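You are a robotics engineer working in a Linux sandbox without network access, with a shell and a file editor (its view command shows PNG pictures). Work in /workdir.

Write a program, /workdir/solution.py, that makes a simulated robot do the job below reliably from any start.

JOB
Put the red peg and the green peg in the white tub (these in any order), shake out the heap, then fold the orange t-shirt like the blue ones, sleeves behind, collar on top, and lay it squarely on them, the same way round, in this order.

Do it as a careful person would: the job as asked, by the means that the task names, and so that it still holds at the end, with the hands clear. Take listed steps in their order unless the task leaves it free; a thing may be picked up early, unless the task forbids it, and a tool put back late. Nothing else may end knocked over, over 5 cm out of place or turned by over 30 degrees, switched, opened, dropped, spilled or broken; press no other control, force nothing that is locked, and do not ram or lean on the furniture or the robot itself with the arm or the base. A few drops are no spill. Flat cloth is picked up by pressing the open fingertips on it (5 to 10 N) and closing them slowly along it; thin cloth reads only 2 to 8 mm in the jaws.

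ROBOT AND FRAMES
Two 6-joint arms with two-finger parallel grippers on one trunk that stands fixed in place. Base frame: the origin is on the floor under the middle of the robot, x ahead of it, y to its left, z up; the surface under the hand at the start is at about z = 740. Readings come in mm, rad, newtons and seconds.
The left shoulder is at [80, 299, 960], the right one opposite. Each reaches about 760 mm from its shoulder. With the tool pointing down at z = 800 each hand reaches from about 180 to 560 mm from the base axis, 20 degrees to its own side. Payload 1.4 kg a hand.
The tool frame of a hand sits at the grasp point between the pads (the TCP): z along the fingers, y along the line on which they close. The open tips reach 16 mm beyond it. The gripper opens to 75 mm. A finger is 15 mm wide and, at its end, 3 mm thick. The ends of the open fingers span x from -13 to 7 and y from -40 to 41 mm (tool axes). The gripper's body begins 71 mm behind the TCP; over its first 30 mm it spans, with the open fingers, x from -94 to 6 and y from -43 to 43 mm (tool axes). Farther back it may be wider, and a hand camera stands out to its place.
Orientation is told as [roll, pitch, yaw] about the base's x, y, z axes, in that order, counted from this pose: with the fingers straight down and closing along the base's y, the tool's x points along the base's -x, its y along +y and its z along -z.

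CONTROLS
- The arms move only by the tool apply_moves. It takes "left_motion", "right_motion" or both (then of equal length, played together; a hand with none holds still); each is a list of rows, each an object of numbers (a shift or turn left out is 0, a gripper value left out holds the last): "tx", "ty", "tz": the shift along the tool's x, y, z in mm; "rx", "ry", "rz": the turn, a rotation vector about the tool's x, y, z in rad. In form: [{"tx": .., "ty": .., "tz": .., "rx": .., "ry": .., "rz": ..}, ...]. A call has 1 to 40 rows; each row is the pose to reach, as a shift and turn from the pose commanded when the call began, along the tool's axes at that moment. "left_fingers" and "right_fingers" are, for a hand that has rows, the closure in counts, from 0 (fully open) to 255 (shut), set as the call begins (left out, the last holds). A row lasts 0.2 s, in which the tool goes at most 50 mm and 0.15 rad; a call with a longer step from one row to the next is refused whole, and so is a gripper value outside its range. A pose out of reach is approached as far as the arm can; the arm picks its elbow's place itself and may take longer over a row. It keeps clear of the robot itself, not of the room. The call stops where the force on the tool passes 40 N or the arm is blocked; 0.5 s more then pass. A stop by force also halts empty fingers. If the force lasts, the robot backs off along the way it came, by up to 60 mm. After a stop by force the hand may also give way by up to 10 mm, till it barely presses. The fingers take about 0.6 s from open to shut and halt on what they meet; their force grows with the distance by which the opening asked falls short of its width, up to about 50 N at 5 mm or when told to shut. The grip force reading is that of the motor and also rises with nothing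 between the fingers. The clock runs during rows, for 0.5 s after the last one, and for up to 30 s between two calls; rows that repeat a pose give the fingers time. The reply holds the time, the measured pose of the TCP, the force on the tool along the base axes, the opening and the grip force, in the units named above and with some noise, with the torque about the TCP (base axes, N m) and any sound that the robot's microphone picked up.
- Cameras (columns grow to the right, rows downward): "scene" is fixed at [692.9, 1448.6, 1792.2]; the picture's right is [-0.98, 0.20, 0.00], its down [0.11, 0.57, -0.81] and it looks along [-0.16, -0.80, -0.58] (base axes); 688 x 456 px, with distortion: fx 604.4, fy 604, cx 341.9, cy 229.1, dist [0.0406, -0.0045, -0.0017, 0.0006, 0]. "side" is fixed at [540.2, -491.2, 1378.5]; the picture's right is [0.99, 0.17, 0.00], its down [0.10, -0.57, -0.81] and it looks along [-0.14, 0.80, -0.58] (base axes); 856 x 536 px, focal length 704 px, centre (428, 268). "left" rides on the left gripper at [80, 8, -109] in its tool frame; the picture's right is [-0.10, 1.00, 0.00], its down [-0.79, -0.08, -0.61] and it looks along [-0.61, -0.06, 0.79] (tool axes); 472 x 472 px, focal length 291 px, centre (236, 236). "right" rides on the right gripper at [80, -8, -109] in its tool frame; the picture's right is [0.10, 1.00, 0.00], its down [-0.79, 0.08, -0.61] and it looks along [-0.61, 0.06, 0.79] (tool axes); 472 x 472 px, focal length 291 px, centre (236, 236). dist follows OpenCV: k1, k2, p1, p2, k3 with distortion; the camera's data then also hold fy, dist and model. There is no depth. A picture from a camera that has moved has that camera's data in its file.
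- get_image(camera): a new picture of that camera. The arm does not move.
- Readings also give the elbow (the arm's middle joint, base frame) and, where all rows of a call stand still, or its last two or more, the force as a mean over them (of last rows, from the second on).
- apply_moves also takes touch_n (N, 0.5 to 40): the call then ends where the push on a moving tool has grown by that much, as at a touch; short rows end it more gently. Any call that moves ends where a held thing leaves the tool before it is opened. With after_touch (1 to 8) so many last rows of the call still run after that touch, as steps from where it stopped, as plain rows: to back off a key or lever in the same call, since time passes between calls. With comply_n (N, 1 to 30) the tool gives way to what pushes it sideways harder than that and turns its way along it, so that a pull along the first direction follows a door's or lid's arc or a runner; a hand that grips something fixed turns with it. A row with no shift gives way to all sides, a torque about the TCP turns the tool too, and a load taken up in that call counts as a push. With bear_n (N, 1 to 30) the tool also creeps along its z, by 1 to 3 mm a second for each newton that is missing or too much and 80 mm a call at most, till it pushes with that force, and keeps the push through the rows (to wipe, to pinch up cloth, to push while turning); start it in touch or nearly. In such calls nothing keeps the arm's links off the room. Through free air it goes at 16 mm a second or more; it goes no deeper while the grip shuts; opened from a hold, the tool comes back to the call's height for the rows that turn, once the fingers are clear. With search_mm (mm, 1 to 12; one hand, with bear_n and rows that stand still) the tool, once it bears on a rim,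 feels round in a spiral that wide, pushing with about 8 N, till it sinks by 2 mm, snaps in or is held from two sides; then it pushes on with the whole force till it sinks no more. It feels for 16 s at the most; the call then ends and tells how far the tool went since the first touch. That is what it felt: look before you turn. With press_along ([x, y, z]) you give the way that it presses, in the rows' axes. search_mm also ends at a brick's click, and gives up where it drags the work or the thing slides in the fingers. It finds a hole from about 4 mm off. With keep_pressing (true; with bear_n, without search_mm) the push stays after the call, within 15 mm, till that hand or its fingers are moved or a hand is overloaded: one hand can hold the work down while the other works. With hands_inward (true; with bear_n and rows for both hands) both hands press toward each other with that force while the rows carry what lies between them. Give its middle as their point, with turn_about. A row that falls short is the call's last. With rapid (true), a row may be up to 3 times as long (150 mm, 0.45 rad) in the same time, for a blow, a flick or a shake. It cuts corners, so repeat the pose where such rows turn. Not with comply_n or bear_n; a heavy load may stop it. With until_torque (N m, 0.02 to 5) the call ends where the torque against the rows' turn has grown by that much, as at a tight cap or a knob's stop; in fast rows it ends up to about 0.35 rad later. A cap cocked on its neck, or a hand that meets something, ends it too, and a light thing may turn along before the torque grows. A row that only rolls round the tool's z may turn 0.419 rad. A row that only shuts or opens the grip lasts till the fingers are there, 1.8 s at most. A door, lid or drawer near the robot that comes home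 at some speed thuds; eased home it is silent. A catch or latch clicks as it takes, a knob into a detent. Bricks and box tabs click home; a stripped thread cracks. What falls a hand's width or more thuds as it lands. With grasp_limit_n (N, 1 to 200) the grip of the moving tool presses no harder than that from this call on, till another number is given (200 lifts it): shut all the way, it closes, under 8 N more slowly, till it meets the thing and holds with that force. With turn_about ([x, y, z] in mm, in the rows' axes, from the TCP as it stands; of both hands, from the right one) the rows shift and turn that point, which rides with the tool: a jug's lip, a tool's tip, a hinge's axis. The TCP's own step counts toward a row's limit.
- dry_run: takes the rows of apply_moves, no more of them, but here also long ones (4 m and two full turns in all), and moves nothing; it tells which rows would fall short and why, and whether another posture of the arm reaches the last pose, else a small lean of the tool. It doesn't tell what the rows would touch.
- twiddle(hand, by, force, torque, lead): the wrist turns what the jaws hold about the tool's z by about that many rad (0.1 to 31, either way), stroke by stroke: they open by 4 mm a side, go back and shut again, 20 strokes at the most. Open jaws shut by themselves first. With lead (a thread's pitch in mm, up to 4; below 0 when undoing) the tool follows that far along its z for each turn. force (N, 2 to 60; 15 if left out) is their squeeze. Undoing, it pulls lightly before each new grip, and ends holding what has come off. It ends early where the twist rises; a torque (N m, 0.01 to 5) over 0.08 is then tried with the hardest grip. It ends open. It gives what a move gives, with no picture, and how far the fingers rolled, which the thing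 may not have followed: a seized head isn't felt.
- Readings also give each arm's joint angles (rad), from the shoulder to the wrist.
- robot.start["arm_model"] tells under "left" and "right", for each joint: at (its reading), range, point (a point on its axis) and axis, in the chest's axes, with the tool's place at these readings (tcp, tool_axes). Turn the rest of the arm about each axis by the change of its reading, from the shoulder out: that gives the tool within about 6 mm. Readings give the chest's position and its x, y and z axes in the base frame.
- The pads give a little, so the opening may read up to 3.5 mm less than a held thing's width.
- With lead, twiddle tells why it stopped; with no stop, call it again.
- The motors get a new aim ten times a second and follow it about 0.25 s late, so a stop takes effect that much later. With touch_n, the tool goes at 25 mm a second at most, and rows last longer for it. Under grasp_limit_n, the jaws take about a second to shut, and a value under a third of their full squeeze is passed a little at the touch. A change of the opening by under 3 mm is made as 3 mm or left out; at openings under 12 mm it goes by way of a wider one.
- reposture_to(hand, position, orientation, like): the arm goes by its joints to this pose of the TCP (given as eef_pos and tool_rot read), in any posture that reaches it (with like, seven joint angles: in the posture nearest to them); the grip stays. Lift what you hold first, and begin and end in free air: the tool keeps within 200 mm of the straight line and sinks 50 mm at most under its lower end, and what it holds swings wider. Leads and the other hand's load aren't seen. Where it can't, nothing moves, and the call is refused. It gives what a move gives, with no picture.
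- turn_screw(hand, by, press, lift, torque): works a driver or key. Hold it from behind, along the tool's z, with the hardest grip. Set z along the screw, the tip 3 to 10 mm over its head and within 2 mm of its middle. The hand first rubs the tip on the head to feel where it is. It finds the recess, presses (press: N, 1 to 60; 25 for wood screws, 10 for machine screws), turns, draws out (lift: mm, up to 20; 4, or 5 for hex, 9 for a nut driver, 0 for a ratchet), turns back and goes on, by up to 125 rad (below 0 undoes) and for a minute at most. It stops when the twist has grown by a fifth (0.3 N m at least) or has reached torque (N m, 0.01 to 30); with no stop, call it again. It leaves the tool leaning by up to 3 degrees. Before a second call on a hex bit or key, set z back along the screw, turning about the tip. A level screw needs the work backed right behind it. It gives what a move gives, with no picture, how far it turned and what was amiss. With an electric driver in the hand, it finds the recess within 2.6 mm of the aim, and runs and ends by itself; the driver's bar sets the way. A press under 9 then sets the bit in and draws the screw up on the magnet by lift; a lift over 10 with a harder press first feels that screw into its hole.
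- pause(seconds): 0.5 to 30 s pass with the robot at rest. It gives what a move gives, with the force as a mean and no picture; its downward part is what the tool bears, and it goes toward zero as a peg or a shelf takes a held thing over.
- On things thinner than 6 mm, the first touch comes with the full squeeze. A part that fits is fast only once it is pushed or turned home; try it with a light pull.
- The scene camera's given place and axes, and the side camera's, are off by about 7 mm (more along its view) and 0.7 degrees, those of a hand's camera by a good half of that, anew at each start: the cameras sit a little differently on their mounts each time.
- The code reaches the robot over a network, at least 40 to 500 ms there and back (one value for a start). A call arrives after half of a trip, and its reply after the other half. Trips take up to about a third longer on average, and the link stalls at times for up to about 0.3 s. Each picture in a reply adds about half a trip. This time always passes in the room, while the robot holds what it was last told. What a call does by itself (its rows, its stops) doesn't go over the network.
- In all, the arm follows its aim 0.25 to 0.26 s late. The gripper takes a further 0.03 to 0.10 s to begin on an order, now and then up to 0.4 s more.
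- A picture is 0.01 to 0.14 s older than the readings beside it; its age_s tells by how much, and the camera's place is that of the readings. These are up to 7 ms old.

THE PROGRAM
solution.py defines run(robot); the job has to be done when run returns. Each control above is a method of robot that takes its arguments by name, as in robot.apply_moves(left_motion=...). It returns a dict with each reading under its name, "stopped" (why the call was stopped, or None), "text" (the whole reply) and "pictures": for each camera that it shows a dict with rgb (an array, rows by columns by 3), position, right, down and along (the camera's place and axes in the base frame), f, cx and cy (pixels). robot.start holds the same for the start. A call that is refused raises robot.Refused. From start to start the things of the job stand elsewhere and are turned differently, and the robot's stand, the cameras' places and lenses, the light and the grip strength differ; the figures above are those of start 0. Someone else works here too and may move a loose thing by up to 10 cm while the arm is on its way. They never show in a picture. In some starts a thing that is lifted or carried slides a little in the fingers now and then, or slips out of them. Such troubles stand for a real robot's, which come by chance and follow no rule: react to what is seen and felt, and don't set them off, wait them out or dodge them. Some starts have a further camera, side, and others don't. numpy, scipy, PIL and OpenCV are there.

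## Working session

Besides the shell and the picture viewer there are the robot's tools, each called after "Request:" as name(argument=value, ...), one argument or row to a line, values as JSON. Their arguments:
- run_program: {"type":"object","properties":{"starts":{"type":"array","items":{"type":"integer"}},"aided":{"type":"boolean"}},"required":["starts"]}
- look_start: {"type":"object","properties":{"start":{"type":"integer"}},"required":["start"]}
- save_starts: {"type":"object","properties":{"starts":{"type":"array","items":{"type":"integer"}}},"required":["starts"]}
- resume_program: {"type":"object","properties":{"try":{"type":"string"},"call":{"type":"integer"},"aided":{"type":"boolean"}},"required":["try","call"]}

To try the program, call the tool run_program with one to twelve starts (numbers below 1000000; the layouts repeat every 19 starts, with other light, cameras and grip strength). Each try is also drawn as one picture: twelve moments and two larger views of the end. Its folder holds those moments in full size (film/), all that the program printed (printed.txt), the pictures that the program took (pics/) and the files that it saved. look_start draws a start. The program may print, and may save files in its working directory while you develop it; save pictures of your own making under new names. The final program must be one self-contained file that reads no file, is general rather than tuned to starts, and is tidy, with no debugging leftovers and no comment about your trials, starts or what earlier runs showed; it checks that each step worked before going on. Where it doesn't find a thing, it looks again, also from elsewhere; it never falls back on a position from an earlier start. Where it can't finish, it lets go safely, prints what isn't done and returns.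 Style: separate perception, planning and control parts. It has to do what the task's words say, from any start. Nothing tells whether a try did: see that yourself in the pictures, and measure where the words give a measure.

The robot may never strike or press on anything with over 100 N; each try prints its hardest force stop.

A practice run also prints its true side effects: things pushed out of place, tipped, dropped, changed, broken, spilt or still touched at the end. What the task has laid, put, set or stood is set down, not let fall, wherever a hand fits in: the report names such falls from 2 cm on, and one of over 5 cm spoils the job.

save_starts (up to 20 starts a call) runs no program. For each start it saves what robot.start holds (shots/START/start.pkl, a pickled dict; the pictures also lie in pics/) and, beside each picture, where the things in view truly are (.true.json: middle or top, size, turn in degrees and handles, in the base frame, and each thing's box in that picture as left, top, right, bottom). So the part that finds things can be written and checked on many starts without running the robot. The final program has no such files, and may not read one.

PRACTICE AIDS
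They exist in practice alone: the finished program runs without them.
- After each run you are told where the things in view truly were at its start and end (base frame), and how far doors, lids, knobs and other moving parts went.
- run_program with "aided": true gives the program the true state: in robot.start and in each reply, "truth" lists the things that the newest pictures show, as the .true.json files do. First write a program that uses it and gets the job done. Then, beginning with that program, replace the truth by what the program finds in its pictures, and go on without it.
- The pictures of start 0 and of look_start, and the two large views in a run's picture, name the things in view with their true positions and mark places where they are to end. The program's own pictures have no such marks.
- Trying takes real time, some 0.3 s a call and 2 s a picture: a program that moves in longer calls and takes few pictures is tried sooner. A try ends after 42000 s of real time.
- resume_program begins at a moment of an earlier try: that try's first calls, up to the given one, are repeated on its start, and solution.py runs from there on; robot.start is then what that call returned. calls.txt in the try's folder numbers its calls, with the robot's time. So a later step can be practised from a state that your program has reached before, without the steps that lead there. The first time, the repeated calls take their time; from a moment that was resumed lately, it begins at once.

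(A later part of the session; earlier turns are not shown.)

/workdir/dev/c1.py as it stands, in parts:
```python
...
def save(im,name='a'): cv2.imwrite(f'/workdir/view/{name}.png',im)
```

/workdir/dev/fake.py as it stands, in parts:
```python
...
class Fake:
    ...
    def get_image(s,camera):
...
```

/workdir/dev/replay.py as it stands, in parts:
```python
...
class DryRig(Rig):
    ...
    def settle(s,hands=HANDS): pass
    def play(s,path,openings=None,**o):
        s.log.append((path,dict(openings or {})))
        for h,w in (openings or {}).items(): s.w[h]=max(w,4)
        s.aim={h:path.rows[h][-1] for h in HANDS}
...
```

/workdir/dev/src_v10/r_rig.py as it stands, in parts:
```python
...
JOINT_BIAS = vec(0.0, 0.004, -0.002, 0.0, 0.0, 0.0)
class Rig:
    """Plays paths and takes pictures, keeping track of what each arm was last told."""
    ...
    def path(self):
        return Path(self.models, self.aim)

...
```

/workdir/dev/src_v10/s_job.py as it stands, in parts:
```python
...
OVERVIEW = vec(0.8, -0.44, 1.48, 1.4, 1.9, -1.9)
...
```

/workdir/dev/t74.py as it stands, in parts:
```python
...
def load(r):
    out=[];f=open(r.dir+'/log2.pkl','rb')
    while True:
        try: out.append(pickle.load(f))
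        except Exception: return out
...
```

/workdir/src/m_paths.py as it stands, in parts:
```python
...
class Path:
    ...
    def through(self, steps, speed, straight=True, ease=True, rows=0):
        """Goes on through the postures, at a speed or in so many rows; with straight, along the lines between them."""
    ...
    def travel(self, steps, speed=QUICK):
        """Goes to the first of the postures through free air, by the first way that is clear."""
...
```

```bash
cd /workdir && cat src/a_head.py src/b_kin.py src/c_view.py src/u_run.py; cat dev/t103.py; ls runs/054_start192 runs/054_start192/film keep/054_start192 | head -60
```

```text
"""Puts two pegs in a tub, then shakes out a t-shirt, folds it and lays it on a pile of folded ones.

The parts, in order: arm geometry, perception (from the hand cameras), planning (postures, paths and the ways in which
the shirt is moved) and control. Lengths are in mm and angles in rad; places are (x, y) and points (x, y, z) in the base
frame.
"""
import collections
import contextlib
import functools
import itertools
import re

import cv2
import numpy as np
from scipy import ndimage, optimize
from scipy.spatial.transform import Rotation

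HANDS = ("left", "right")
SIDE = {"left": 1.0, "right": -1.0}
OTHER = {"left": "right", "right": "left"}
UP = np.array([0.0, 0.0, 1.0])
TOOL_DOWN = np.diag([-1.0, 1.0, -1.0])
Spot = collections.namedtuple("Spot", "middle heading")


def vec(*values):
    return np.array(values, float)


def unit(v):
    return np.asarray(v, float) / (np.linalg.norm(v) + 1e-12)


def turn(rotvec):
    return cv2.Rodrigues(np.asarray(rotvec, float))[0]


def rotvec_of(matrix):
    return Rotation.from_matrix(matrix).as_rotvec()


def wrap(angle):
    return (angle + np.pi) % (2 * np.pi) - np.pi


def heading_of(v):
    return np.arctan2(v[1], v[0])


def toward(heading):
    return vec(np.cos(heading), np.sin(heading))


def blend(at, marks, rows):
    """Rows interpolated between those given at the marks."""
    return np.stack([np.interp(at, marks, column) for column in np.transpose(rows)], -1)


# ---------------------------------------------------------------- arm geometry (all of it takes stacks of poses)
BASE = {hand: vec(60.0, 300.0 * SIDE[hand], 960.0) for hand in HANDS}
SHOULDER_OUT, UPPER_ARM, FOREARM, FOREARM_RISE, WRIST_LINK = 20.0, 264.0, 245.0, 60.0, 74.0
WRIST_TO_TCP = vec(44.0, 0.0, 166.3)
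TOOL_AHEAD = np.array([[0.0, 0.0, 1.0], [0.0, 1.0, 0.0], [-1.0, 0.0, 0.0]])
JOINT_LOW = vec(-2.58, -1.535, 0.42, -1.535, 0.035, -2.059)
JOINT_HIGH = vec(3.01, 2.059, 3.054, 1.535, 3.106, 2.059)
ARM_RADII = (45, 45, 45, 48, 56, 48, 45, 45, 45, 45, 45, 36, 42)
ELBOW_ROOM = np.r_[[10] * 8, [7] * 2, [0] * 15]
FINGER_SPHERES = np.array([[-3, -18, 0, 16], [-3, 18, 0, 16], [-12, -26, -42, 24], [-12, 26, -42, 24]], float)
HAND_SPHERES = np.array([*FINGER_SPHERES,
                         [-20, -22, -85, 30], [-20, 22, -85, 30], [-68, -22, -85, 30], [-68, 22, -85, 30],
                         [-44, 0, -125, 34], [25, 0, -125, 14], [55, 0, -120, 14], [85, 0, -115, 22]], float)


def rot(axis, angles):
    matrix = np.zeros(np.shape(angles) + (3, 3))
    i, j = (axis + 1) % 3, (axis + 2) % 3
    matrix[..., axis, axis] = 1
    matrix[..., i, i] = matrix[..., j, j] = np.cos(angles)
    matrix[..., j, i] = np.sin(angles)
    matrix[..., i, j] = -matrix[..., j, i]
    return matrix


def flat_turn(angles):
    return rot(2, angles)[..., :2, :2]


def attitude(jaw, lean=0.0, tilt=0.0):
    """Tool axes: the jaws close along a line with the heading jaw that rises by tilt; the fingers lean about it."""
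    return rot(2, jaw - np.pi / 2) @ rot(0, tilt) @ rot(1, -lean) @ TOOL_DOWN


def links(hand, q):
    """The shoulder, elbow, wrist bend, wrist centre, wrist motor and TCP, and the tool's axes."""
    s = SIDE[hand]
    q = np.moveaxis(q, -1, 0)
    heading = rot(2, -s * q[0])
    fore = heading @ rot(1, q[1] + q[2] - np.pi / 2)
    last = fore @ rot(1, q[3])
    axes = last @ rot(2, s * (q[4] - np.pi / 2)) @ rot(0, -s * q[5]) @ TOOL_AHEAD
    shoulder = BASE[hand] + heading[..., 0] * SHOULDER_OUT
    elbow = shoulder + (heading @ rot(1, q[1]))[..., 2] * UPPER_ARM
    bend = elbow + fore @ vec(FOREARM, 0, FOREARM_RISE)
    wrist = bend + last[..., 0] * WRIST_LINK
    return (shoulder, elbow, bend, wrist, wrist + last[..., 2] * 70, wrist + axes @ WRIST_TO_TCP), axes


def forward(hand, q):
    points, axes = links(hand, q)
    return points[-1], axes


def inverse(hand, pos, axes):
    """Joint angles for a tool pose; they hold NaN where the wrist lies beyond the arm's length."""
    s = SIDE[hand]
    x, y, z = np.moveaxis(pos - axes @ WRIST_TO_TCP - BASE[hand], -1, 0)
    heading = np.arctan2(y, x)
    local = rot(2, -heading) @ axes @ TOOL_AHEAD.T
    pitch = np.arctan2(-local[..., 2, 0], local[..., 0, 0])
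    swing = np.arcsin(np.clip(local[..., 1, 0], -1, 1))
    roll = np.arctan2(-local[..., 1, 2], local[..., 1, 1])
    out = np.hypot(x, y) - SHOULDER_OUT - WRIST_LINK * np.cos(pitch)
    rise = z + WRIST_LINK * np.sin(pitch)
    fore = np.hypot(FOREARM, FOREARM_RISE)
    cos_bend = (out ** 2 + rise ** 2 - UPPER_ARM ** 2 - fore ** 2) / (2 * UPPER_ARM * fore)
    bend = np.arccos(np.where(np.abs(cos_bend) > 1, np.nan, cos_bend))
    shoulder = np.arctan2(out, rise) - np.arctan2(fore * np.sin(bend), UPPER_ARM + fore * cos_bend)
    elbow = bend + np.arctan2(FOREARM_RISE, FOREARM)
    return np.stack([-s * heading, shoulder, elbow, pitch - shoulder - elbow + np.pi / 2,
                     np.pi / 2 + s * swing, -s * roll], -1)


def joint_room(q):
    """How far the nearest joint is from its stop, in rad; negative out of reach."""
    return np.nan_to_num(np.minimum(q - JOINT_LOW, JOINT_HIGH - q).min(-1), nan=-1.0)


def hull_spheres(hand, q):
    """Centres and radii of spheres that enclose the arm, from the shoulder outward."""
    (shoulder, elbow, bend, wrist, motor, tcp), axes = links(hand, q)
    chain = [*np.linspace(shoulder, elbow, 5), *(np.linspace(elbow, bend, 6)[1:] + 15 * UP), bend, wrist, motor]
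    gripper = tcp[..., None, :] + HAND_SPHERES[:, :3] @ np.swapaxes(axes, -1, -2)
    return np.concatenate([np.stack(chain, -2), gripper], -2), np.r_[ARM_RADII, HAND_SPHERES[:, 3]]


def arm_gap(q_left, q_right):
    (a, radii), (b, _) = hull_spheres("left", q_left), hull_spheres("right", q_right)
    radii = radii + ELBOW_ROOM
    squares = (a ** 2).sum(-1)[..., None] + (b ** 2).sum(-1)[..., None, :] - 2 * a @ np.swapaxes(b, -1, -2)
    return (np.sqrt(np.abs(squares)) - radii[:, None] - radii).min((-1, -2))


# ---------------------------------------------------------------- perception: pictures
TABLE_Z = 740.0


def disc(radius):
    return cv2.getStructuringElement(cv2.MORPH_ELLIPSE, (2 * radius + 1, 2 * radius + 1))


def grow(mask, radius):
    return cv2.dilate(mask.astype(np.uint8), disc(radius)) > 0


def shrink(mask, radius):
    return cv2.erode(mask.astype(np.uint8), disc(radius)) > 0


def blur(image, sigma):
    return cv2.GaussianBlur(image.astype(np.float32), (0, 0), sigma)


def blobs(mask, least=1):
    """The connected parts of a mask, largest first."""
    _, labels, stats, _ = cv2.connectedComponentsWithStats(mask.astype(np.uint8))
    order = np.argsort(-stats[1:, cv2.CC_STAT_AREA])[:12] + 1
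    return [labels == i for i in order if stats[i, cv2.CC_STAT_AREA] >= least]


def pixels_of(mask):
    return np.argwhere(mask)[:, ::-1].astype(float)


def log_ratios(rgb):
    return -np.diff(np.log(rgb + 4.0), axis=-1)


class View:
    """A picture with its camera. The rows of axes are the picture's right, down and along."""

    def __init__(self, camera, picture):
        self.camera = camera
        self.rgb = np.asarray(picture["rgb"], np.uint8)
        self.position = np.array(picture["position"], float)
        u, _, vt = np.linalg.svd(np.array([picture[k] for k in ("right", "down", "along")], float))
        self.axes = u @ vt
        self.focal = vec(picture["f"], picture.get("fy", picture["f"]))
        self.centre = vec(picture["cx"], picture["cy"]) - 0.5
        self.dist = None if picture.get("dist") is None else np.array(picture["dist"], float)
        self.hidden, self.gain, self.cast = np.zeros(self.rgb.shape[:2], bool), 1.0, np.zeros(2)

    def project(self, points):
        local = (np.asarray(points) - self.position) @ self.axes.T
        xy = local[..., :2] / np.maximum(local[..., 2:], 1e-3)
        if self.dist is not None:
            k1, k2, p1, p2, k3 = self.dist[:5]
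            x, y = np.clip(xy[..., 0], -3, 3), np.clip(xy[..., 1], -3, 3)
            r2 = np.minimum(x * x + y * y, 1.5)
            gain = 1 + r2 * (k1 + r2 * (k2 + r2 * k3))
            xy = np.stack([x * gain + 2 * p1 * x * y + p2 * (r2 + 2 * x * x),
                           y * gain + p1 * (r2 + 2 * y * y) + 2 * p2 * x * y], -1)
        return np.clip(xy * self.focal + self.centre, -1e4, 1e4)

    def local_rays(self, pixels):
        xy = (np.asarray(pixels, float) - self.centre) / self.focal
        if self.dist is not None:
            xy = cv2.undistortPoints(xy.reshape(-1, 1, 2), np.eye(3), self.dist).reshape(xy.shape)
        return np.concatenate([xy, np.ones_like(xy[..., :1])], -1)

    def on_level(self, pixels, z):
        rays = self.local_rays(pixels) @ self.axes
        return self.position + rays * ((z - self.position[2]) / np.minimum(rays[..., 2:], -1e-3))

    def sample(self, image, points):
        """The values of a picture-sized array where a 2-d array of points shows."""
        uv = self.project(points).astype(np.float32)
        return cv2.remap(image.astype(np.float32), uv[..., 0], uv[..., 1], cv2.INTER_LINEAR)

    def hide(self, centres, radii):
        """Marks as hidden what lies behind some spheres."""
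        mask = self.hidden.astype(np.uint8)
        depths = (centres - self.position) @ self.axes[2]
        for pixel, radius, depth in zip(self.project(centres), radii, depths):
            if depth > 2 * radius:
                cv2.circle(mask, pixel.astype(int).tolist(), int(self.focal[0] * radius / depth), 1, -1)
        self.hidden = mask > 0

    def colours(self):
        return Colours(self.gain * self.rgb, self.cast)


class Colours:
    """Colour classes from log ratios of the channels, less the camera's cast. Clear is neither dark nor overexposed."""

    def __init__(self, rgb, cast):
        smooth = blur(rgb, 0.8)
        tinted = np.clip((252 - smooth.min(-1, keepdims=True)) / 25, 0, 1)
        rg, gb = np.moveaxis(log_ratios(smooth) - tinted * cast, -1, 0)
        self.rg, self.gb, self.light = rg, gb, smooth.max(-1)
        lit = self.light > 28
        self.red = (rg > 0.55) & (gb < 0.42 * rg) & lit
        self.orange = (rg > np.interp(smooth[..., 1], (100, 170), (0.41, 0.28))) & (gb > 0.3 * rg) & lit
        self.yellow = (gb > 0.25 + np.maximum(rg, 0)) & (rg > -0.09) & (self.light > 60)
        self.clear = (self.light > 25) & ~((smooth[..., 0] > 240) & (rg > 0.08))
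        self.green = ndimage.binary_propagation((rg < -0.3) & (gb > 0.46) & lit, mask=(rg < -0.25) & (gb > 0.33) & lit)
        self.blue = (rg < -0.16) & (gb < -0.12) & (self.light > 15)
        self.wood = (rg > 0.05) & (rg < 0.33) & (gb > 0.11) & (gb < 0.48) & (self.light > 45)
        self.grey = (np.abs(rg) < 0.14) & (np.abs(gb) < 0.14)


# ---------------------------------------------------------------- control: the job
ALLOWED_FLAWS = (0.78, 0.8, 0.82, 0.85, 0.9, 0.95, 1.0, 1.0, 1.0)
STEPS_FOR_A_FOLD = 40


def fold_neatly(shirt):
    """Folds the shirt onto the pile, and does it over unless it lies there neatly, at first with a margin to spare."""
    shirt.locate_pile()
    for allowed in ALLOWED_FLAWS:
        flaws = shirt.fold()
        last = shirt.steps_left < STEPS_FOR_A_FOLD
        if max(flaws.values()) <= (1.0 if last else allowed):
            return
        print(f"The folded t-shirt is off in its {max(flaws, key=flaws.get)}.")
        if last:
            break
    raise Trouble("it lies on the pile, but not neatly")


def run(robot):
    rig = Rig(robot)
    lookout = Lookout(rig)
    pegs, shirt = PegWork(rig, lookout), ShirtWork(rig, lookout)
    steps = [("looking over the table", lookout.calibrate),
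             ("putting the pegs in the tub", lambda: pegs.stow(("red", "green"))),
             ("folding the t-shirt onto the pile", lambda: fold_neatly(shirt))]
    for index, (_, step) in enumerate(steps):
        try:
            step()
        except (Trouble, ValueError, cv2.error) as trouble:
            shirt.put_down()
            print(f"Not done: {'; '.join(name for name, _ in steps[index:])} ({trouble}).")
            return
    print("Done.")
exec(open('/workdir/dev/replay.py').read())
np.set_printoptions(suppress=True,linewidth=200)
t=Try('054_start192');pile=find_pile([t.at(67)]);print(pile.corners().round().tolist())
rig,w=work(t,pile);w.misses=1;w.lays_left=0
c=Cloth([t.at(78,75),t.at(79,75)])
def look(cam):
    v=t.at(85,75);print('camera',cam,v.joints.round(2),rig.aim[cam].round(2));v.hide(*hull_spheres('right',rig.aim['right']+t.models['right'].offsets));return v
rig.look=look
try: w.advance(c)
except Trouble as e: print(e)
for path,o in rig.log[2:5]:
    print('--',o)
    for h in HANDS:
        for i,q in list(enumerate(path.rows[h]))[(0 if np.ptp(path.rows[h],axis=0).max()>1e-6 and o else -1):]:
            tip,ax=t.models[h].pose(q)
            print(h[0],i,tip.round(),'fing',ax[:,2].round(2),'jaw',round(np.degrees(heading_of(ax[:,1]))),q.round(2),'room %.0f floor %.0f arms %.0f'%(room_gap(h,q),floor_gap(t.models[h],q),true_gap(t.models,path.rows['left'][i],path.rows['right'][i])))
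pickle.dump([(p.rows,o) for p,o in rig.log],open('/tmp/p192.pkl','wb'))
keep/054_start192:
000_left.png
000_right.png
000_scene.png
000_side.png
004_left.png
005_right.png
008_left.png
009_right.png
011_left.png
012_right.png
014_left.png
015_right.png
018_left.png
019_right.png
021_left.png
022_right.png
024_left.png
025_right.png
028_left.png
030_left.png
032_left.png
040_left.png
047_left.png
050_left.png
056_left.png
063_left.png
067_right.png
069_left.png
070_right.png
078_left.png
079_right.png
085_left.png
096_left.png
097_right.png
103_right.png
112_left.png
113_right.png
121_left.png
122_right.png
132_left.png
133_right.png
142_right.png
145_left.png
146_right.png
162_left.png
166_right.png
168_right.png
171_left.png
172_right.png
174_right.png
179_left.png
187_left.png
188_right.png
196_left.png
197_right.png
205_left.png
206_right.png
215_right.png
218_left.png
```

```bash
cd /workdir && cat src/s_job.py src/e_things.py
```

```text
# ---------------------------------------------------------------- control: looking around, and the pegs
OVERVIEW = vec(0.8, -0.44, 1.48, 1.4, 1.9, -1.9)
OVERHEAD = vec(0.14, 0.68, 1.08, 1.31, 2.04, -1.41)
CALIBRATION_POSTURES = np.array([[0.35, 0.24, 1.44, 1.46, 1.57, 0.0], [0.54, -0.02, 2.19, 0.57, 1.72, 0.34],
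                                 [0.23, 0.02, 1.25, 1.48, 1.28, 0.46], [0.39, 0.06, 1.17, 1.44, 1.47, -0.19],
                                 [0.4, 0.39, 1.28, 1.47, 1.57, -1.17], [0.55, -0.1, 1.37, 1.42, 1.75, -0.71],
                                 OVERVIEW])
OPEN = {hand: FULL_OPENING for hand in HANDS}


class Lookout:
    """Moves the hand cameras to where they see."""

    def __init__(self, rig):
        self.rig, self.first_views = rig, []

    def calibrate(self):
        rig, views = self.rig, self.first_views
        views += [rig.models[hand].view(rig.robot.start["pictures"][hand], rig.joints(hand)) for hand in HANDS]
        for postures_seen in (CALIBRATION_POSTURES, CALIBRATION_POSTURES - vec(0.15, 0, 0, 0, 0, 0)):
            for q in postures_seen:
                rig.travel({hand: [q] for hand in HANDS}, OPEN)
                views += [rig.look(hand) for hand in HANDS]
            if Calibration(rig.models, views).run() > 0.8:
                break

    def overview(self, openings=None):
        self.rig.travel({hand: [OVERVIEW] for hand in HANDS}, openings)
        return [self.rig.look(hand) for hand in HANDS]

    def look_at(self, hand, place, distance):
        offset = CAMERA_PLACE[hand] + distance * vec(-0.29, 0, 0.957) - TIP
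        goal = Goal(over(place, 0), natural_jaw(hand, place), 1.5, offset=offset)
        self.rig.travel(self.rig.plan({hand: [goal]}))
        return self.rig.look(hand)

    def look_down(self, hand, place):
        """Pictures from straight above a place, with the fingers shut and open so that they hide nothing in both."""
        rig = self.rig
        shift = place - rig.models[hand].camera_pose(OVERHEAD)[0][:2]
        rig.travel({hand: rig.moved(hand, OVERHEAD, vec(*shift, 0))}, {hand: 0}, rest=4)
        shut = rig.look(hand)
        rig.grip({hand: FULL_OPENING})
        opened = rig.look(hand)
        rig.travel({hand: [OVERVIEW]})
        return shut, opened

    def look_across(self, hand, place, z):
        """A picture of a place from beside it, with the camera under the hand at the level z."""
        rig, way = self.rig, unit(vec(0.3, -SIDE[hand]))
        goal = Goal((*place - 350 * way, z), heading_of(way) + np.pi / 2, 0.2, lean=1.18,
                    offset=CAMERA_PLACE[hand] - TIP)
        rig.travel(rig.plan({hand: [goal]}), {hand: FULL_OPENING}, rest=3)
        view = rig.look(hand)
        rig.travel({hand: [OVERVIEW]})
        return view

    def search(self, finder, what, hand, distance, hint=None):
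        """Looks from one place after another until a finder's thing shows, and shows again from straight above.

        Returns the thing and that last view."""
        def guesses():
            if hint is not None:
                yield hint
            for views in (lambda: self.first_views, lambda: self.overview(), lambda: [self.rig.look("scene")]):
                found = finder(views())
                if found is not None:
                    yield found.middle
            yield from (vec(x, y * SIDE[hand]) for x in (480, 380) for y in (380, 240, 480, 100))

        for place in guesses():
            for _ in range(2):
                view = self.look_at(hand, place, distance)
                found = finder([view])
                if found is None or np.linalg.norm(found.middle - place) < 70:
                    break
                place = found.middle
            if found is not None:
                return found, view
        raise Trouble(f"the {what} was not found")


class PegWork:
    """Sets the pegs down side by side in the tub."""

    HAND = "left"
    HOVER_Z, GRASP_Z = TABLE_Z + 85, TABLE_Z + 4
    OPENING, SLOT = 42.0, 14.0

    def __init__(self, rig, lookout):
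        self.rig, self.lookout = rig, lookout
        self.tub, self.carrying = None, False

    def stow(self, colours):
        """Goes on until all the pegs are seen in the tub."""
        trouble = Trouble("a peg does not stay in the tub")
        for _ in range(10):
            try:
                if self.advance(colours):
                    return
            except Trouble as mishap:
                print(f"Setback with the pegs: {mishap}.")
                trouble = mishap
                self.recover()
        raise trouble

    def advance(self, colours):
        """Looks into the tub and fetches a peg that is missing there. Returns whether none was."""
        tub, view = self.lookout.search(find_tub, "tub", self.HAND, 330, self.tub)
        self.tub = tub.middle
        self.rig.things["tub"] = (self.tub, TUB_RADIUS + 20)
        seen = {colour: find_peg([view], colour) for colour in colours}
        inside = {colour: peg for colour, peg in seen.items()
                  if peg and np.linalg.norm(peg.middle - self.tub) < TUB_RADIUS - 8}
        missing = [colour for colour in colours if colour not in inside]
        if missing and not self.carrying:
            colour = missing[0]
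            finder = functools.partial(find_peg, colour=colour)
            self.pick(colour, seen[colour] or self.lookout.search(finder, f"{colour} peg", self.HAND, 330)[0])
        if missing:
            self.place(next(iter(inside.values()), None))
        return not missing

    def holds(self):
        return 6 < self.rig.width(self.HAND) < 32

    def recover(self):
        """Takes the hand up; it keeps a peg that it still carries."""
        rig, hand = self.rig, self.HAND
        self.carrying = self.carrying and self.holds()
        with contextlib.suppress(Trouble):
            rise = rig.shifted({hand: max(self.HOVER_Z - rig.tip(hand)[2], 5) * UP})
            rig.play(rig.path().through(rise, GENTLE))
            rig.settle()
            if not self.carrying:
                rig.grip({hand: self.OPENING}, grasp_limit_n=200)

    def descent(self, place, z, jaw):
        """The postures over a place and down at it."""
        return self.rig.plan({self.HAND: [Goal((*place, level), jaw, 0.6, sway=0.17) for level in (self.HOVER_Z, z)]})

    def pick(self, colour, peg):
        rig, hand = self.rig, self.HAND
        for _ in range(4):
            steps = self.descent(peg.middle, self.GRASP_Z, peg.heading + np.pi / 2)
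            rig.travel(steps, {hand: self.OPENING})
            before, peg = peg, find_peg([rig.look(hand)], colour)
            if peg is None:
                raise Trouble(f"the {colour} peg is no longer there")
            if np.linalg.norm(peg.middle - before.middle) < 8 and abs(np.sin(peg.heading - before.heading)) < 0.2:
                break
        down = rig.path().bent(hand, steps[hand][1:], vec(*peg.middle, self.GRASP_Z))
        rig.play(rig.path().through({hand: down}, GENTLE))
        self.level_with(self.GRASP_Z)
        rig.grip({hand: 0}, rows=5, grasp_limit_n=20)
        self.carrying = self.holds()
        if not self.carrying:
            rig.grip({hand: self.OPENING})
            raise Trouble(f"the {colour} peg was missed")
        rig.play(rig.path().through(rig.shifted({hand: 80 * UP}), STEADY))

    def place(self, neighbour):
        rig, hand = self.rig, self.HAND
        jaw = natural_jaw(hand, self.tub)
        if neighbour is not None:
            jaw = neighbour.heading + np.pi / 2
            jaw += np.pi * (toward(jaw) @ (neighbour.middle - self.tub) > 0)
        self.tub = self.lookout.search(find_tub, "tub", hand, 300, self.tub)[0].middle
        slot = self.tub + self.SLOT * toward(jaw)
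        rest = self.GRASP_Z + TUB_FLOOR
        steps = self.descent(slot, rest, jaw)
        rig.play(rig.path().travel(steps, STEADY).wait(1).through(part_of(steps, 1), GENTLE))
        if not self.holds():
            raise Trouble("the peg has left the fingers")
        self.level_with(rest)
        self.carrying = False
        rig.grip({hand: rig.width(hand) + 12}, grasp_limit_n=200)
        rig.play(rig.path().through(part_of(steps, 0, 1), GENTLE))

    def level_with(self, z):
        """Makes up for the soft joints where they have left the fingertips too high."""
        high = self.rig.tip(self.HAND)[2] - z
        if high > 2:
            self.rig.play(self.rig.path().through(self.rig.shifted({self.HAND: -min(high, 7) * UP}), GENTLE))


# ---------------------------------------------------------------- perception: pegs and tub
TUB_RADIUS, TUB_HEIGHT, TUB_FLOOR = 60.0, 45.0, 4.0


def find_peg(views, colour):
    """The middle and heading of a peg, from the picture that shows it nearest."""
    found = []
    for view in views:
        for hull in whole_things(view, getattr(view.colours(), colour), TABLE_Z + 9, (600, 4500)):
            m = cv2.moments(hull)
            heading = np.arctan2(2 * m["mu11"], m["mu20"] - m["mu02"]) / 2
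            frame = flat_turn(heading)
            low, high = (hull @ frame).min(0), (hull @ frame).max(0)
            if 55 < high[0] - low[0] < 115 and high[1] - low[1] < 52:
                middle = frame @ (low + high) / 2
                found.append((np.linalg.norm(view.position - vec(*middle, TABLE_Z)), Spot(middle, heading)))
    return min(found, key=lambda entry: entry[0])[1] if found else None


def find_tub(views):
    """The plain white disc that has table around it, from the picture that shows it best."""
    grid = Grid((200, 780), (-100, 680), 2.0, TABLE_Z + TUB_HEIGHT)
    radius = np.hypot(*np.mgrid[-38:39, -38:39]) * grid.step
    inside, ring = radius < TUB_RADIUS, (radius > TUB_RADIUS) & (radius < TUB_RADIUS + 14)

    def share(mask, kernel):
        return cv2.filter2D(mask, -1, (kernel / kernel.sum()).astype(np.float32), borderType=cv2.BORDER_CONSTANT)

    best, found = 0.0, None
    for view in views:
        colours, free = view.colours(), ~view.hidden
        pegs = grow(colours.red | colours.green, 3)
        pale = colours.grey & (colours.light > 70) & ~pegs
        tint = np.clip(colours.rg, -0.3, 0.06) * ~pegs
        patterned = (np.abs(tint - blur(tint, 3) / (blur(~pegs, 3) + 1e-6)) > 0.03) & ~pegs
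        layers = (free, pale, pegs, colours.wood & ~pale, patterned)
        seen, *inner, wood, pattern = (view.sample(mask & free, grid.points) for mask in layers)
        shown = share(seen, inside)
        white, pegged, pattern = (share(mask, inside) / (shown + 0.02) for mask in (*inner, pattern))
        framed = share(wood, ring) / (share(seen, ring) + 0.02)
        likely = (shown > 0.85) & (white > 0.45) & (white + pegged > 0.75) & (pattern < 0.11) & (framed > 0.6)
        score = (2 * (white + pegged) + framed) * likely
        if score.max() > best:
            _, best, _, pixel = cv2.minMaxLoc(score)
            found = Spot(grid.to_table(pixel), 0.0)
    return found
```

```bash
cd /workdir && cat > solution.py <<'EOF'
def run(robot):
    print(robot.start["text"])
    for k, v in robot.start.items():
        if k not in ("pictures", "text", "arm_model"):
            print(k, v)
    for cam in ("scene", "side", "left", "right"):
        try:
            robot.get_image(camera=cam)
        except Exception as e:
            print(cam, e)
EOF
ls runs/054_start192 runs/054_start192/film; cat dev/spy.py; cat dev/build.sh
```

```text
runs/054_start192:
calls.txt
film
film.png
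pics
printed.txt
solution.py

runs/054_start192/film:
00_0s.png
01_45s.png
02_88s.png
03_137s.png
04_196s.png
05_293s.png
06_365s.png
07_511s.png
08_713s.png
09_880s.png
10_1033s.png
11_1202s.png


FILM=False
def fmt(x):
    if isinstance(x,Box): return 'Box(%s %s %d over %.0f fill %.2f)'%(x.origin.round(),x.size.round(),np.degrees(wrap(x.collar_heading)),x.overhang,x.filled)
    if isinstance(x,Layout): return 'Lay(%s %d m%.2f)'%(x.origin.round(),np.degrees(wrap(x.angle)),x.misfit)
    if isinstance(x,Frame): return 'Frame(%s %d)'%(x.origin.round(),np.degrees(wrap(x.angle)))
    if isinstance(x,Cloth): return 'Cloth(%d%s)'%(x.area/100,'' if x.print_place is None else ' sun')
    if isinstance(x,Spot): return 'Spot(%s %d)'%(x.middle.round(),np.degrees(wrap(x.heading)))
    if isinstance(x,Spread): return 'Spread(%d y%d %s)'%(x.span,x.centre,[round(v) for v in x.leads.values()])
    if isinstance(x,(list,tuple)): return '['+' '.join(map(fmt,x))+']'
    if isinstance(x,dict): return '{'+','.join(k[0] for k in x)+'}'
    if isinstance(x,float): return '%.1f'%x
    return str(x)[:30]
def spy(tap):
    def wrapm(cls,name,after=None,quiet=False):
        fn=getattr(cls,name)
        def w(self,*a,**k):
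            rig=self.rig
            if not quiet: tap.note(name,*map(fmt,a))
            try: r=fn(self,*a,**k)
            except Trouble as t:
                if not getattr(t,'noted',0): tap.note('TROUBLE',name,t,rig.width('left'),rig.width('right')); t.noted=1
                raise
            if after: after(self,r,*a)
            return r
        setattr(cls,name,w)
    def tagged(cls,name,tag):
        fn=getattr(cls,name)
        def w(self,*a,**k):
            tap.keep('tag',tag); return fn(self,*a,**k)
        setattr(cls,name,w)
    def pinched(self,r,steps,*a):
        o=[];rig=self.rig
        for h,q in steps.items():
            p,ax=rig.models[h].pose(q[0]); o.append((h[0],p[:2].round().astype(int).tolist(),'jaw',round(np.degrees(heading_of(ax[:,1]))),'w',rig.width(h)))
            tap.keep('pinch',(h,p,ax[:,1],cnt[0]))
        tap.note('  pinched',*o)
    cnt=[0]; sv=ShirtWork.survey
    def survey(self,*a):
        cnt[0]+=1; tap.keep('tag','s%d'%cnt[0]); c=sv(self,*a); tap.keep('tag','x%d'%cnt[0])
        tap.note('S%d'%cnt[0],fmt(c)); return c
    ShirtWork.survey=survey
    for n in ('shake_out','lay_again','lay','tuck_sides','stack','put_down'): wrapm(ShirtWork,n)
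    tagged(ShirtWork,'locate_pile','pile'); tagged(ShirtWork,'inspect','end')
    wrapm(ShirtWork,'locate_pile',lambda s,r:tap.note('Box(%s %s %d)'%(s.pile.middle.round(),s.pile.size.round(),np.degrees(wrap(s.pile.collar_heading)))),True)
    def ended(s,r):
        o=['%s%.2f'%(k[0],v) for k,v in r.items() if k!='place' or v>0.1]
        for t in tap.truth or []:
            if 'orange' in t['name']:
                C=s.pile.local(np.array(t['corners'])[:,:2]);K=s.pile.local(np.array(t['own_corners']+[t['neck']])[:,:2])
                o.append('| u %.0f %.0f f %.0f %.0f top %.0f open %.2f cuffs %.0f hem %.0f neck %.0f'%(C[:,0].max(),C[:,0].min(),-min(C[:,1].min(),K[4,1]),-C[:,1].max(),t['top_z']-782,t['lies_open'],K[2,0]-K[3,0],K[0,0]-K[1,0],K[4,0]))
        tap.note('END',*o)
    wrapm(ShirtWork,'inspect',ended,True)
    wrapm(Lookout,'calibrate',lambda s,r:keep_models(tap,s.rig),True)
    def filmed(name):
        fn=getattr(ShirtWork,name)
        def w(self,*a,**k):
            rig=self.rig
            def play(*a,**k):
                Rig.play(rig,*a,**k); rig.look('side' if 'side' in tap.start['pictures'] or tap.start['clock']>1 else 'scene')
            rig.play=play
            try: return fn(self,*a,**k)
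            finally: del rig.play
        setattr(ShirtWork,name,w)
    if FILM: filmed('stack')
    wrapm(ClothHands,'pinch',pinched,True); wrapm(PegWork,'advance',None,True); wrapm(ShirtWork,'survey',None,True)
#!/bin/sh
cd /workdir; cat src/*.py dev/tap.py "$@" > solution.py; python3 -m py_compile solution.py
```

Request:
resume_program(
  try="054_start192",
  call=72,
)

```text
start 192: the program ran to its end; ended at 106 s after 4 calls; force stops 1, the hardest at 115 N; side effects: child tee is still touched; picture: runs/055_start192/film.png
truly, at the start (base frame, mm): red peg middle [479.0, 268.0, 748.0], turned -103.0 degrees; peg tub top [539.0, 408.0, 744.0], turned -84.0 degrees; green peg middle [537.0, 265.0, 748.0], turned -89.0 degrees; orange t-shirt middle [572.0, -11.0, 769.0], its own corners (two of the hem, then the upper outer ends) [[535.0, 5.0, 741.0], [586.0, 8.0, 741.0], [687.0, 8.0, 741.0], [531.0, -70.0, 741.0]], the middle of its top edge [594.0, -3.0, 789.0], 20% lying open; white tub middle [539.0, 408.0, 763.0], turned -84.0 degrees
truly, at the end (base frame, mm): red peg middle [533.0, 429.0, 752.0], turned -162.0 degrees; peg tub top [538.0, 409.0, 744.0], turned -84.0 degrees; green peg middle [540.0, 398.0, 752.0], turned -170.0 degrees; orange t-shirt middle [389.0, -71.0, 773.0], its own corners (two of the hem, then the upper outer ends) [[357.0, 53.0, 756.0], [418.0, 51.0, 754.0], [418.0, 1.0, 741.0], [353.0, -52.0, 741.0]], the middle of its top edge [433.0, -73.0, 782.0], 23% lying open; folded blue t-shirt middle [464.0, -398.0, 771.0], turned -60.0 degrees; folded blue t-shirt middle [476.0, -403.0, 750.0], turned -62.0 degrees; white tub middle [538.0, 409.0, 763.0], turned -84.0 degrees
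clock: 104.6
left_eef_pos: [372.7, 85.0, 930.6]
left_tool_rot: [0.099, -0.173, -0.569]
left_force: [2.9, -2.3, 0.0]
left_wrist_torque: [-0.01, 0.0, 0.02]
left_width: 43.7
left_finger_force: 0.0
left_joint angles: [0.642, 0.438, 0.0, 1.47, 1.068, 1.682, 0.073]
left_elbow: [166.1, 221.2, 1198.9]
right_eef_pos: [401.4, -199.1, 865.1]
right_tool_rot: [0.01, -0.183, 0.274]
right_force: [-0.1, 0.3, 0.6]
right_wrist_torque: [-0.02, 0.03, 0.01]
right_width: 1.1
right_finger_force: 55.9
right_joint angles: [0.283, 0.394, 0.0, 1.799, 0.764, 1.56, 0.009]
right_elbow: [177.0, -266.1, 1203.9]
left joints allow a turn about the tool's z of: [2.094, -2.094]
chest position: [-0.1, -0.2, 960.1]
chest axes: [[1.0, 0.0, 0.0], [0.0, 1.0, 0.0], [0.0, 0.0, 1.0]]
stops so far: 1, the hardest at 115 N
stopped in row 10 (left hand): the force on the tool passed its limit at 115 N (the readings are from after the stop); the commanded pose is now the measured one
stopped stopped in row 10 (left hand): the force on the tool passed its limit at 115 N (the readings are from after the stop); the commanded pose is now the measured one
clock 104.6
left_eef_pos [372.7, 85.0, 930.6]
left_tool_rot [0.099, -0.173, -0.569]
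left_force [2.9, -2.3, 0.0]
left_wrist_torque [-0.01, 0.0, 0.02]
left_width 43.7
left_finger_force 0.0
left_joint angles [0.642, 0.438, 0.0, 1.47, 1.068, 1.682, 0.073]
left_elbow [166.1, 221.2, 1198.9]
right_eef_pos [401.4, -199.1, 865.1]
right_tool_rot [0.01, -0.183, 0.274]
right_force [-0.1, 0.3, 0.6]
right_wrist_torque [-0.02, 0.03, 0.01]
right_width 1.1
right_finger_force 55.9
right_joint angles [0.283, 0.394, 0.0, 1.799, 0.764, 1.56, 0.009]
right_elbow [177.0, -266.1, 1203.9]
left joints allow a turn about the tool's z of [2.094, -2.094]
chest position [-0.1, -0.2, 960.1]
chest axes [[1.0, 0.0, 0.0], [0.0, 1.0, 0.0], [0.0, 0.0, 1.0]]
stops so far 1, the hardest at 115 N
stopped in row 10 (left hand) the force on the tool passed its limit at 115 N (the readings are from after the stop); the commanded pose is now the measured one
```

```bash
cd /workdir && cat src/*.py > solution.py && ls runs/055_start192/pics runs/055_start192/film && python3 -c "
from PIL import Image
import glob
fs=sorted(glob.glob('runs/055_start192/pics/*.png'))[-4:]
print(fs)
ims=[Image.open(f).convert('RGB') for f in fs]
W=Image.new('RGB',(1600,1020))
x=0
W.paste(ims[0],(0,0));W.paste(ims[1],(700,0));W.paste(ims[2],(0,540));W.paste(ims[3],(700,540))
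W.save('view/a.png')"; python3 dev/t103.py 2>&1 | tail -45
```

```text
runs/055_start192/film:
00_0s.png
01_5s.png
02_28s.png
03_34s.png
04_45s.png
05_51s.png
06_64s.png
07_70s.png
08_88s.png
09_93s.png
10_105s.png
11_106s.png

runs/055_start192/pics:
088_scene.json
088_scene.png
089_side.json
089_side.png
090_left.json
090_left.png
091_right.json
091_right.png
['runs/055_start192/pics/088_scene.png', 'runs/055_start192/pics/089_side.png', 'runs/055_start192/pics/090_left.png', 'runs/055_start192/pics/091_right.png']
[[609.0, -418.0], [411.0, -534.0], [514.0, -257.0], [317.0, -373.0]]
camera left [ 0.8  -0.44  1.47  1.4   1.9  -1.9 ] [ 0.8  -0.44  1.48  1.4   1.9  -1.9 ]
-- {}
l 30 [ 303.  194. 1202.] fing [ 0.64 -0.25 -0.73] jaw -65 [ 0.8  -0.44  1.48  1.4   1.9  -1.9 ] room 147 floor 463 arms 322
r 30 [ 400. -202.  850.] fing [ 0.13  0.04 -0.99] jaw 106 [0.28 0.38 1.8  0.77 1.57 0.02] room 72 floor 181 arms 322
-- {'left': 44.0}
l 0 [ 303.  194. 1202.] fing [ 0.64 -0.25 -0.73] jaw -65 [ 0.8  -0.44  1.48  1.4   1.9  -1.9 ] room 147 floor 463 arms 322
l 1 [ 310.  189. 1193.] fing [ 0.62 -0.24 -0.75] jaw -59 [ 0.79 -0.4   1.48  1.39  1.89 -1.81] room 151 floor 460 arms 310
l 2 [ 318.  182. 1179.] fing [ 0.6  -0.23 -0.77] jaw -50 [ 0.78 -0.35  1.48  1.37  1.88 -1.69] room 151 floor 452 arms 294
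l 3 [ 330.  171. 1156.] fing [ 0.56 -0.21 -0.8 ] jaw -37 [ 0.77 -0.27  1.48  1.34  1.86 -1.51] room 149 floor 433 arms 271
l 4 [ 344.  158. 1122.] fing [ 0.51 -0.18 -0.84] jaw -19 [ 0.75 -0.16  1.48  1.3   1.83 -1.26] room 153 floor 407 arms 245
l 5 [ 356.  141. 1077.] fing [ 0.44 -0.14 -0.89] jaw 1 [ 0.72 -0.02  1.47  1.25  1.79 -0.95] room 157 floor 374 arms 215
l 6 [ 366.  123. 1024.] fing [ 0.36 -0.11 -0.93] jaw 21 [ 0.69  0.13  1.47  1.19  1.76 -0.61] room 160 floor 334 arms 179
l 7 [371. 106. 970.] fing [ 0.27 -0.07 -0.96] jaw 41 [ 0.66  0.29  1.47  1.13  1.72 -0.27] room 139 floor 291 arms 146
l 8 [373.  91. 920.] fing [ 0.18 -0.05 -0.98] jaw 59 [0.64 0.42 1.47 1.08 1.68 0.04] room 110 floor 248 arms 136
l 9 [374.  81. 880.] fing [ 0.11 -0.03 -0.99] jaw 74 [0.61 0.54 1.46 1.04 1.66 0.29] room 80 floor 210 arms 121
l 10 [375.  74. 850.] fing [ 0.06 -0.01 -1.  ] jaw 85 [0.6  0.62 1.46 1.01 1.64 0.47] room 63 floor 180 arms 120
l 11 [375.  70. 830.] fing [ 0.02 -0.01 -1.  ] jaw 93 [0.59 0.67 1.46 0.99 1.62 0.59] room 57 floor 160 arms 123
l 12 [375.  68. 816.] fing [ 0.  0. -1.] jaw 98 [0.58 0.71 1.46 0.98 1.61 0.68] room 55 floor 146 arms 126
l 13 [375.  68. 788.] fing [-0.  0. -1.] jaw 98 [0.58 0.75 1.5  0.9  1.61 0.68] room 51 floor 118 arms 123
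l 14 [375.  68. 761.] fing [-0.  0. -1.] jaw 98 [0.58 0.8  1.53 0.81 1.61 0.68] room 51 floor 90 arms 125
l 15 [375.  68. 751.] fing [-0.  0. -1.] jaw 98 [0.58 0.82 1.54 0.78 1.61 0.68] room 51 floor 80 arms 126
l 16 [375.  68. 741.] fing [ 0. -0. -1.] jaw 98 [0.58 0.84 1.55 0.76 1.61 0.68] room 51 floor 70 arms 128
l 17 [375.  68. 741.] fing [ 0. -0. -1.] jaw 98 [0.58 0.84 1.55 0.76 1.61 0.68] room 51 floor 70 arms 128
l 18 [375.  68. 741.] fing [ 0. -0. -1.] jaw 98 [0.58 0.84 1.55 0.76 1.61 0.68] room 51 floor 70 arms 128
r 18 [ 400. -202.  850.] fing [ 0.13  0.04 -0.99] jaw 106 [0.28 0.38 1.8  0.77 1.57 0.02] room 72 floor 181 arms 128
-- {'left': 0}
l 0 [375.  68. 741.] fing [ 0. -0. -1.] jaw 98 [0.58 0.84 1.55 0.76 1.61 0.68] room 51 floor 70 arms 128
l 1 [375.  68. 741.] fing [ 0. -0. -1.] jaw 98 [0.58 0.84 1.55 0.76 1.61 0.68] room 51 floor 70 arms 128
l 2 [375.  68. 741.] fing [ 0. -0. -1.] jaw 98 [0.58 0.84 1.55 0.76 1.61 0.68] room 51 floor 70 arms 128
l 3 [375.  68. 741.] fing [ 0. -0. -1.] jaw 98 [0.58 0.84 1.55 0.76 1.61 0.68] room 51 floor 70 arms 128
l 4 [375.  68. 741.] fing [ 0. -0. -1.] jaw 98 [0.58 0.84 1.55 0.76 1.61 0.68] room 51 floor 70 arms 128
l 5 [375.  68. 756.] fing [ 0. -0. -1.] jaw 98 [0.58 0.81 1.54 0.8  1.61 0.68] room 51 floor 86 arms 125
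r 5 [ 400. -202.  850.] fing [ 0.13  0.04 -0.99] jaw 106 [0.28 0.38 1.8  0.77 1.57 0.02] room 72 floor 181 arms 125
```

View /workdir/view/a.png

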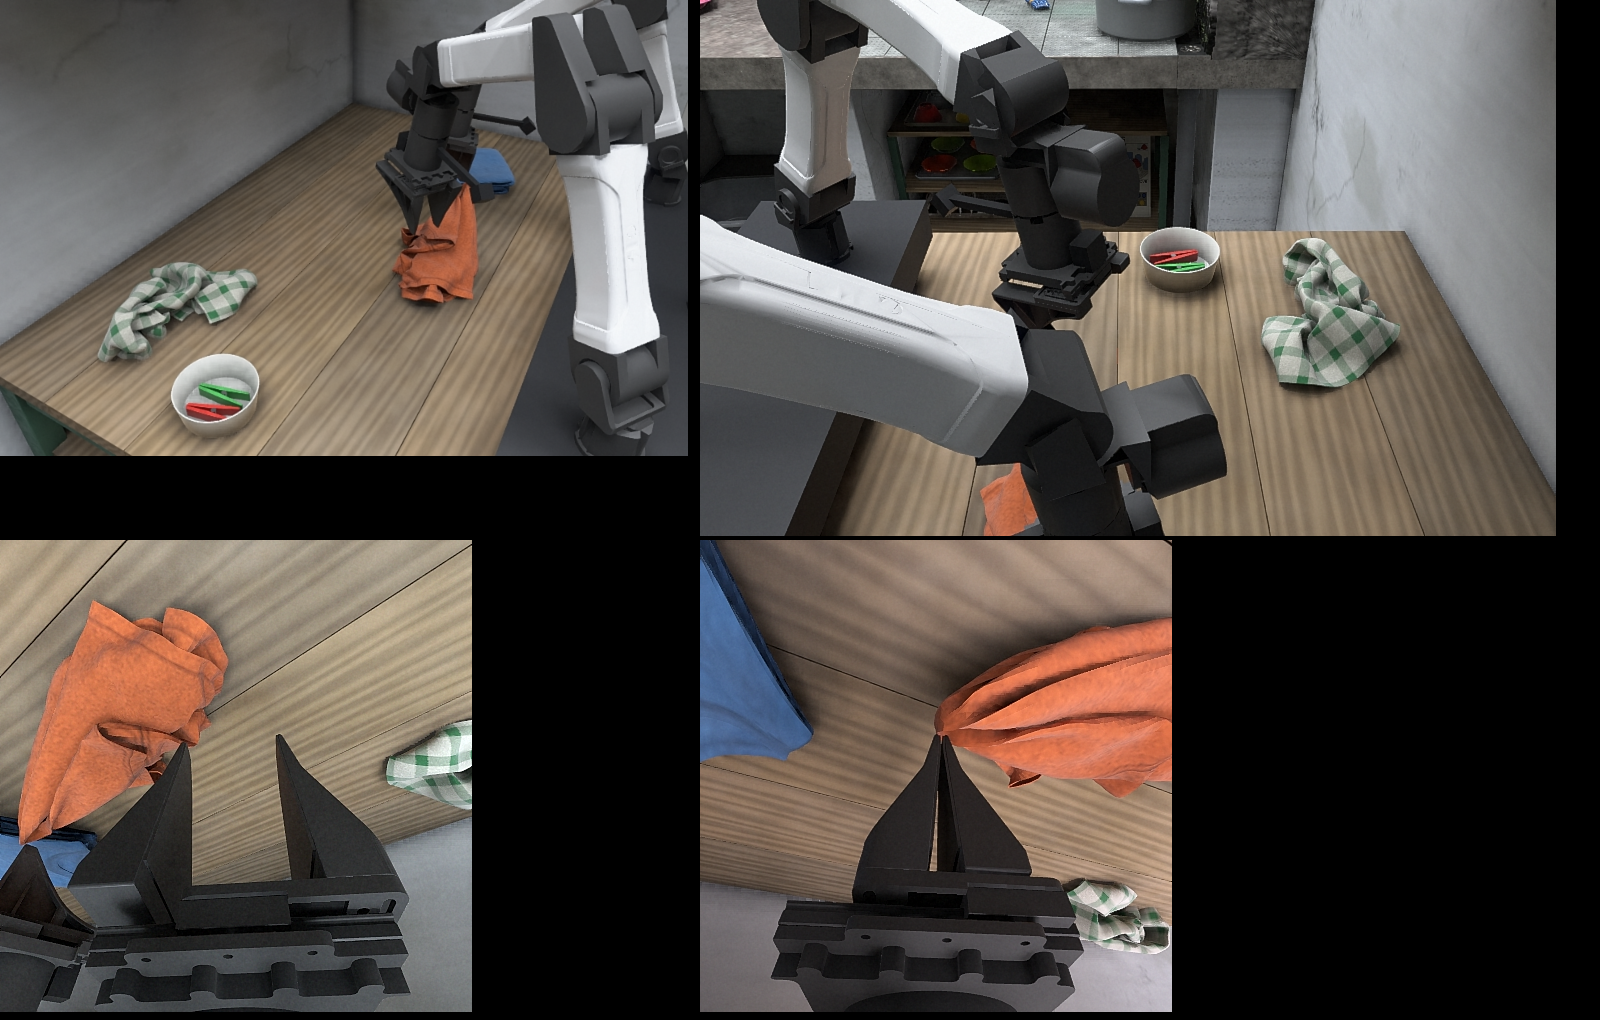

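```bash
cd /workdir && python3 - <<'EOF'
import pickle,numpy as np
log=pickle.load(open('/tmp/p192.pkl','rb'))
rows=[r for r,o in log if o=={'left':44.0}][0]['left']
open('dev/e60.py','w').write('''

ROWS=np.array(%r)
def run(robot):
    rig=Rig(robot); rig.unsure={'left'}
    rig.settle(['left'])
    def say(tag): print(tag,rig.reading['clock'],rig.reading['stopped'],rig.reading['left_eef_pos'],rig.reading['left_force'],rig.reading['right_force'],rig.reading['right_width'])
    for k,(speed,dq) in enumerate([(None,0),(150,0),(None,0.01),(None,-0.01),(None,0.03),(None,0.06),(None,0)]):
        try:
            rig.travel({'left':[OVERVIEW]},{'left':75}); say('up')
            p=rig.path()
            R=ROWS[:13]+np.linspace(0,1,13)[:,None]*np.array([dq,0,0,0,0,0])
            if speed: p.through({'left':R[-1:]},speed,straight=False)
            else: p.rows={'left':R,'right':np.array([rig.aim['right']]*13)}
            rig.play(p,{'left':44}); say('down %%d'%%k)
        except Trouble as t:
            print('TROUBLE',k,t); say('stop'); rig.settle(['left'])
''' % rows.round(4).tolist())
EOF
cat src/*.py dev/e60.py > solution.py
```

```text
(no output)
```

Request:
resume_program(
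  try="054_start192",
  call=72,
)

```text
start 192: the program ran to its end; ended at 150 s after 15 calls; force stops 1, the hardest at 115 N; side effects: child tee is still touched; picture: runs/056_start192/film.png
truly, at the start (base frame, mm): red peg middle [479.0, 268.0, 748.0], turned -103.0 degrees; peg tub top [539.0, 408.0, 744.0], turned -84.0 degrees; green peg middle [537.0, 265.0, 748.0], turned -89.0 degrees; orange t-shirt middle [572.0, -11.0, 769.0], its own corners (two of the hem, then the upper outer ends) [[535.0, 5.0, 741.0], [586.0, 8.0, 741.0], [687.0, 8.0, 741.0], [531.0, -70.0, 741.0]], the middle of its top edge [594.0, -3.0, 789.0], 20% lying open; white tub middle [539.0, 408.0, 763.0], turned -84.0 degrees
truly, at the end (base frame, mm): red peg middle [533.0, 429.0, 752.0], turned -162.0 degrees; peg tub top [538.0, 409.0, 744.0], turned -84.0 degrees; green peg middle [540.0, 398.0, 752.0], turned -170.0 degrees; orange t-shirt middle [390.0, -75.0, 772.0], its own corners (two of the hem, then the upper outer ends) [[357.0, 51.0, 756.0], [419.0, 49.0, 754.0], [419.0, -1.0, 741.0], [353.0, -54.0, 741.0]], the middle of its top edge [433.0, -85.0, 780.0], 23% lying open; folded blue t-shirt middle [464.0, -398.0, 771.0], turned -60.0 degrees; folded blue t-shirt middle [476.0, -403.0, 750.0], turned -62.0 degrees; white tub middle [538.0, 409.0, 763.0], turned -84.0 degrees; checked towel middle [737.0, 301.0, 765.0], its own corners [[777.0, 392.0, 741.0], [727.0, 292.0, 741.0], [696.0, 199.0, 741.0], [822.0, 328.0, 741.0]], 23% lying open
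up 108.1 None [293.5, 192.9, 1214.9] [1.0, 1.6, -2.0] [0.0, 0.8, 0.3] 1.1
down 0 111.3 None [377.8, 66.1, 831.0] [-9.1, 6.0, 0.0] [-1.1, 0.2, -0.3] 1.1
up 114.6 None [293.0, 191.9, 1218.0] [1.6, 0.1, 1.4] [0.1, -0.1, 0.6] 1.1
down 1 118.1 None [375.8, 67.1, 834.1] [-2.7, 2.7, 1.5] [-0.1, -0.4, -0.1] 1.1
up 121.4 None [293.3, 192.9, 1217.2] [1.1, 1.4, -1.4] [-0.4, 0.8, -0.3] 1.1
down 2 124.5 None [377.0, 60.4, 835.6] [-3.8, 2.0, 1.5] [0.1, 0.2, 0.5] 1.1
up 127.8 None [293.1, 193.2, 1214.9] [1.3, -0.4, 1.6] [-0.5, 0.4, 0.0] 1.1
down 3 130.9 None [380.1, 68.9, 832.0] [-5.2, 2.9, 1.4] [0.1, 0.8, 0.3] 1.1
up 134.2 None [293.9, 192.8, 1215.9] [2.1, 0.2, 1.7] [-0.4, 0.2, 0.3] 1.1
down 4 137.2 None [370.5, 58.9, 829.8] [-4.5, 2.0, 0.9] [0.1, 1.0, 0.5] 1.1
up 140.3 None [294.1, 192.2, 1214.3] [0.8, 1.2, -3.0] [-0.2, 0.3, -0.9] 1.1
down 5 143.4 None [365.5, 46.4, 835.4] [-5.8, 4.7, -0.3] [0.7, 0.1, -0.6] 1.1
up 146.6 None [291.6, 193.3, 1217.2] [1.1, 0.3, 0.4] [0.8, -0.3, 0.5] 1.1
down 6 149.7 None [379.1, 67.3, 832.8] [-3.4, 2.0, 1.9] [-0.2, 0.2, -0.2] 1.1
```

```bash
cd /workdir && python3 - <<'EOF'
import pickle,numpy as np
log=pickle.load(open('/tmp/p192.pkl','rb'))
rows=[r for r,o in log if o=={'left':44.0}][0]['left']
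open('dev/e61.py','w').write('''

ROWS=np.array(%r)
def run(robot):
    rig=Rig(robot); rig.unsure=set()
    print(robot.start['text'])
    rig.aim['left']=OVERVIEW; rig.told['left']=OVERVIEW+JOINT_BIAS
    def say(tag): print(tag,rig.reading['clock'],rig.reading['stopped'],rig.reading['left_eef_pos'],rig.reading['left_force'],rig.reading['right_force'],rig.reading['right_width'])
    try:
        p=rig.path()
        p.rows={'left':ROWS[:15],'right':np.array([rig.aim['right']]*15)}
        rig.play(p,{'left':44}); say('down')
    except Trouble as t:
        print('TROUBLE',t); say('stop')
''' % rows.round(4).tolist())
EOF
cat src/*.py dev/e61.py > solution.py
```

```text
(no output)
```

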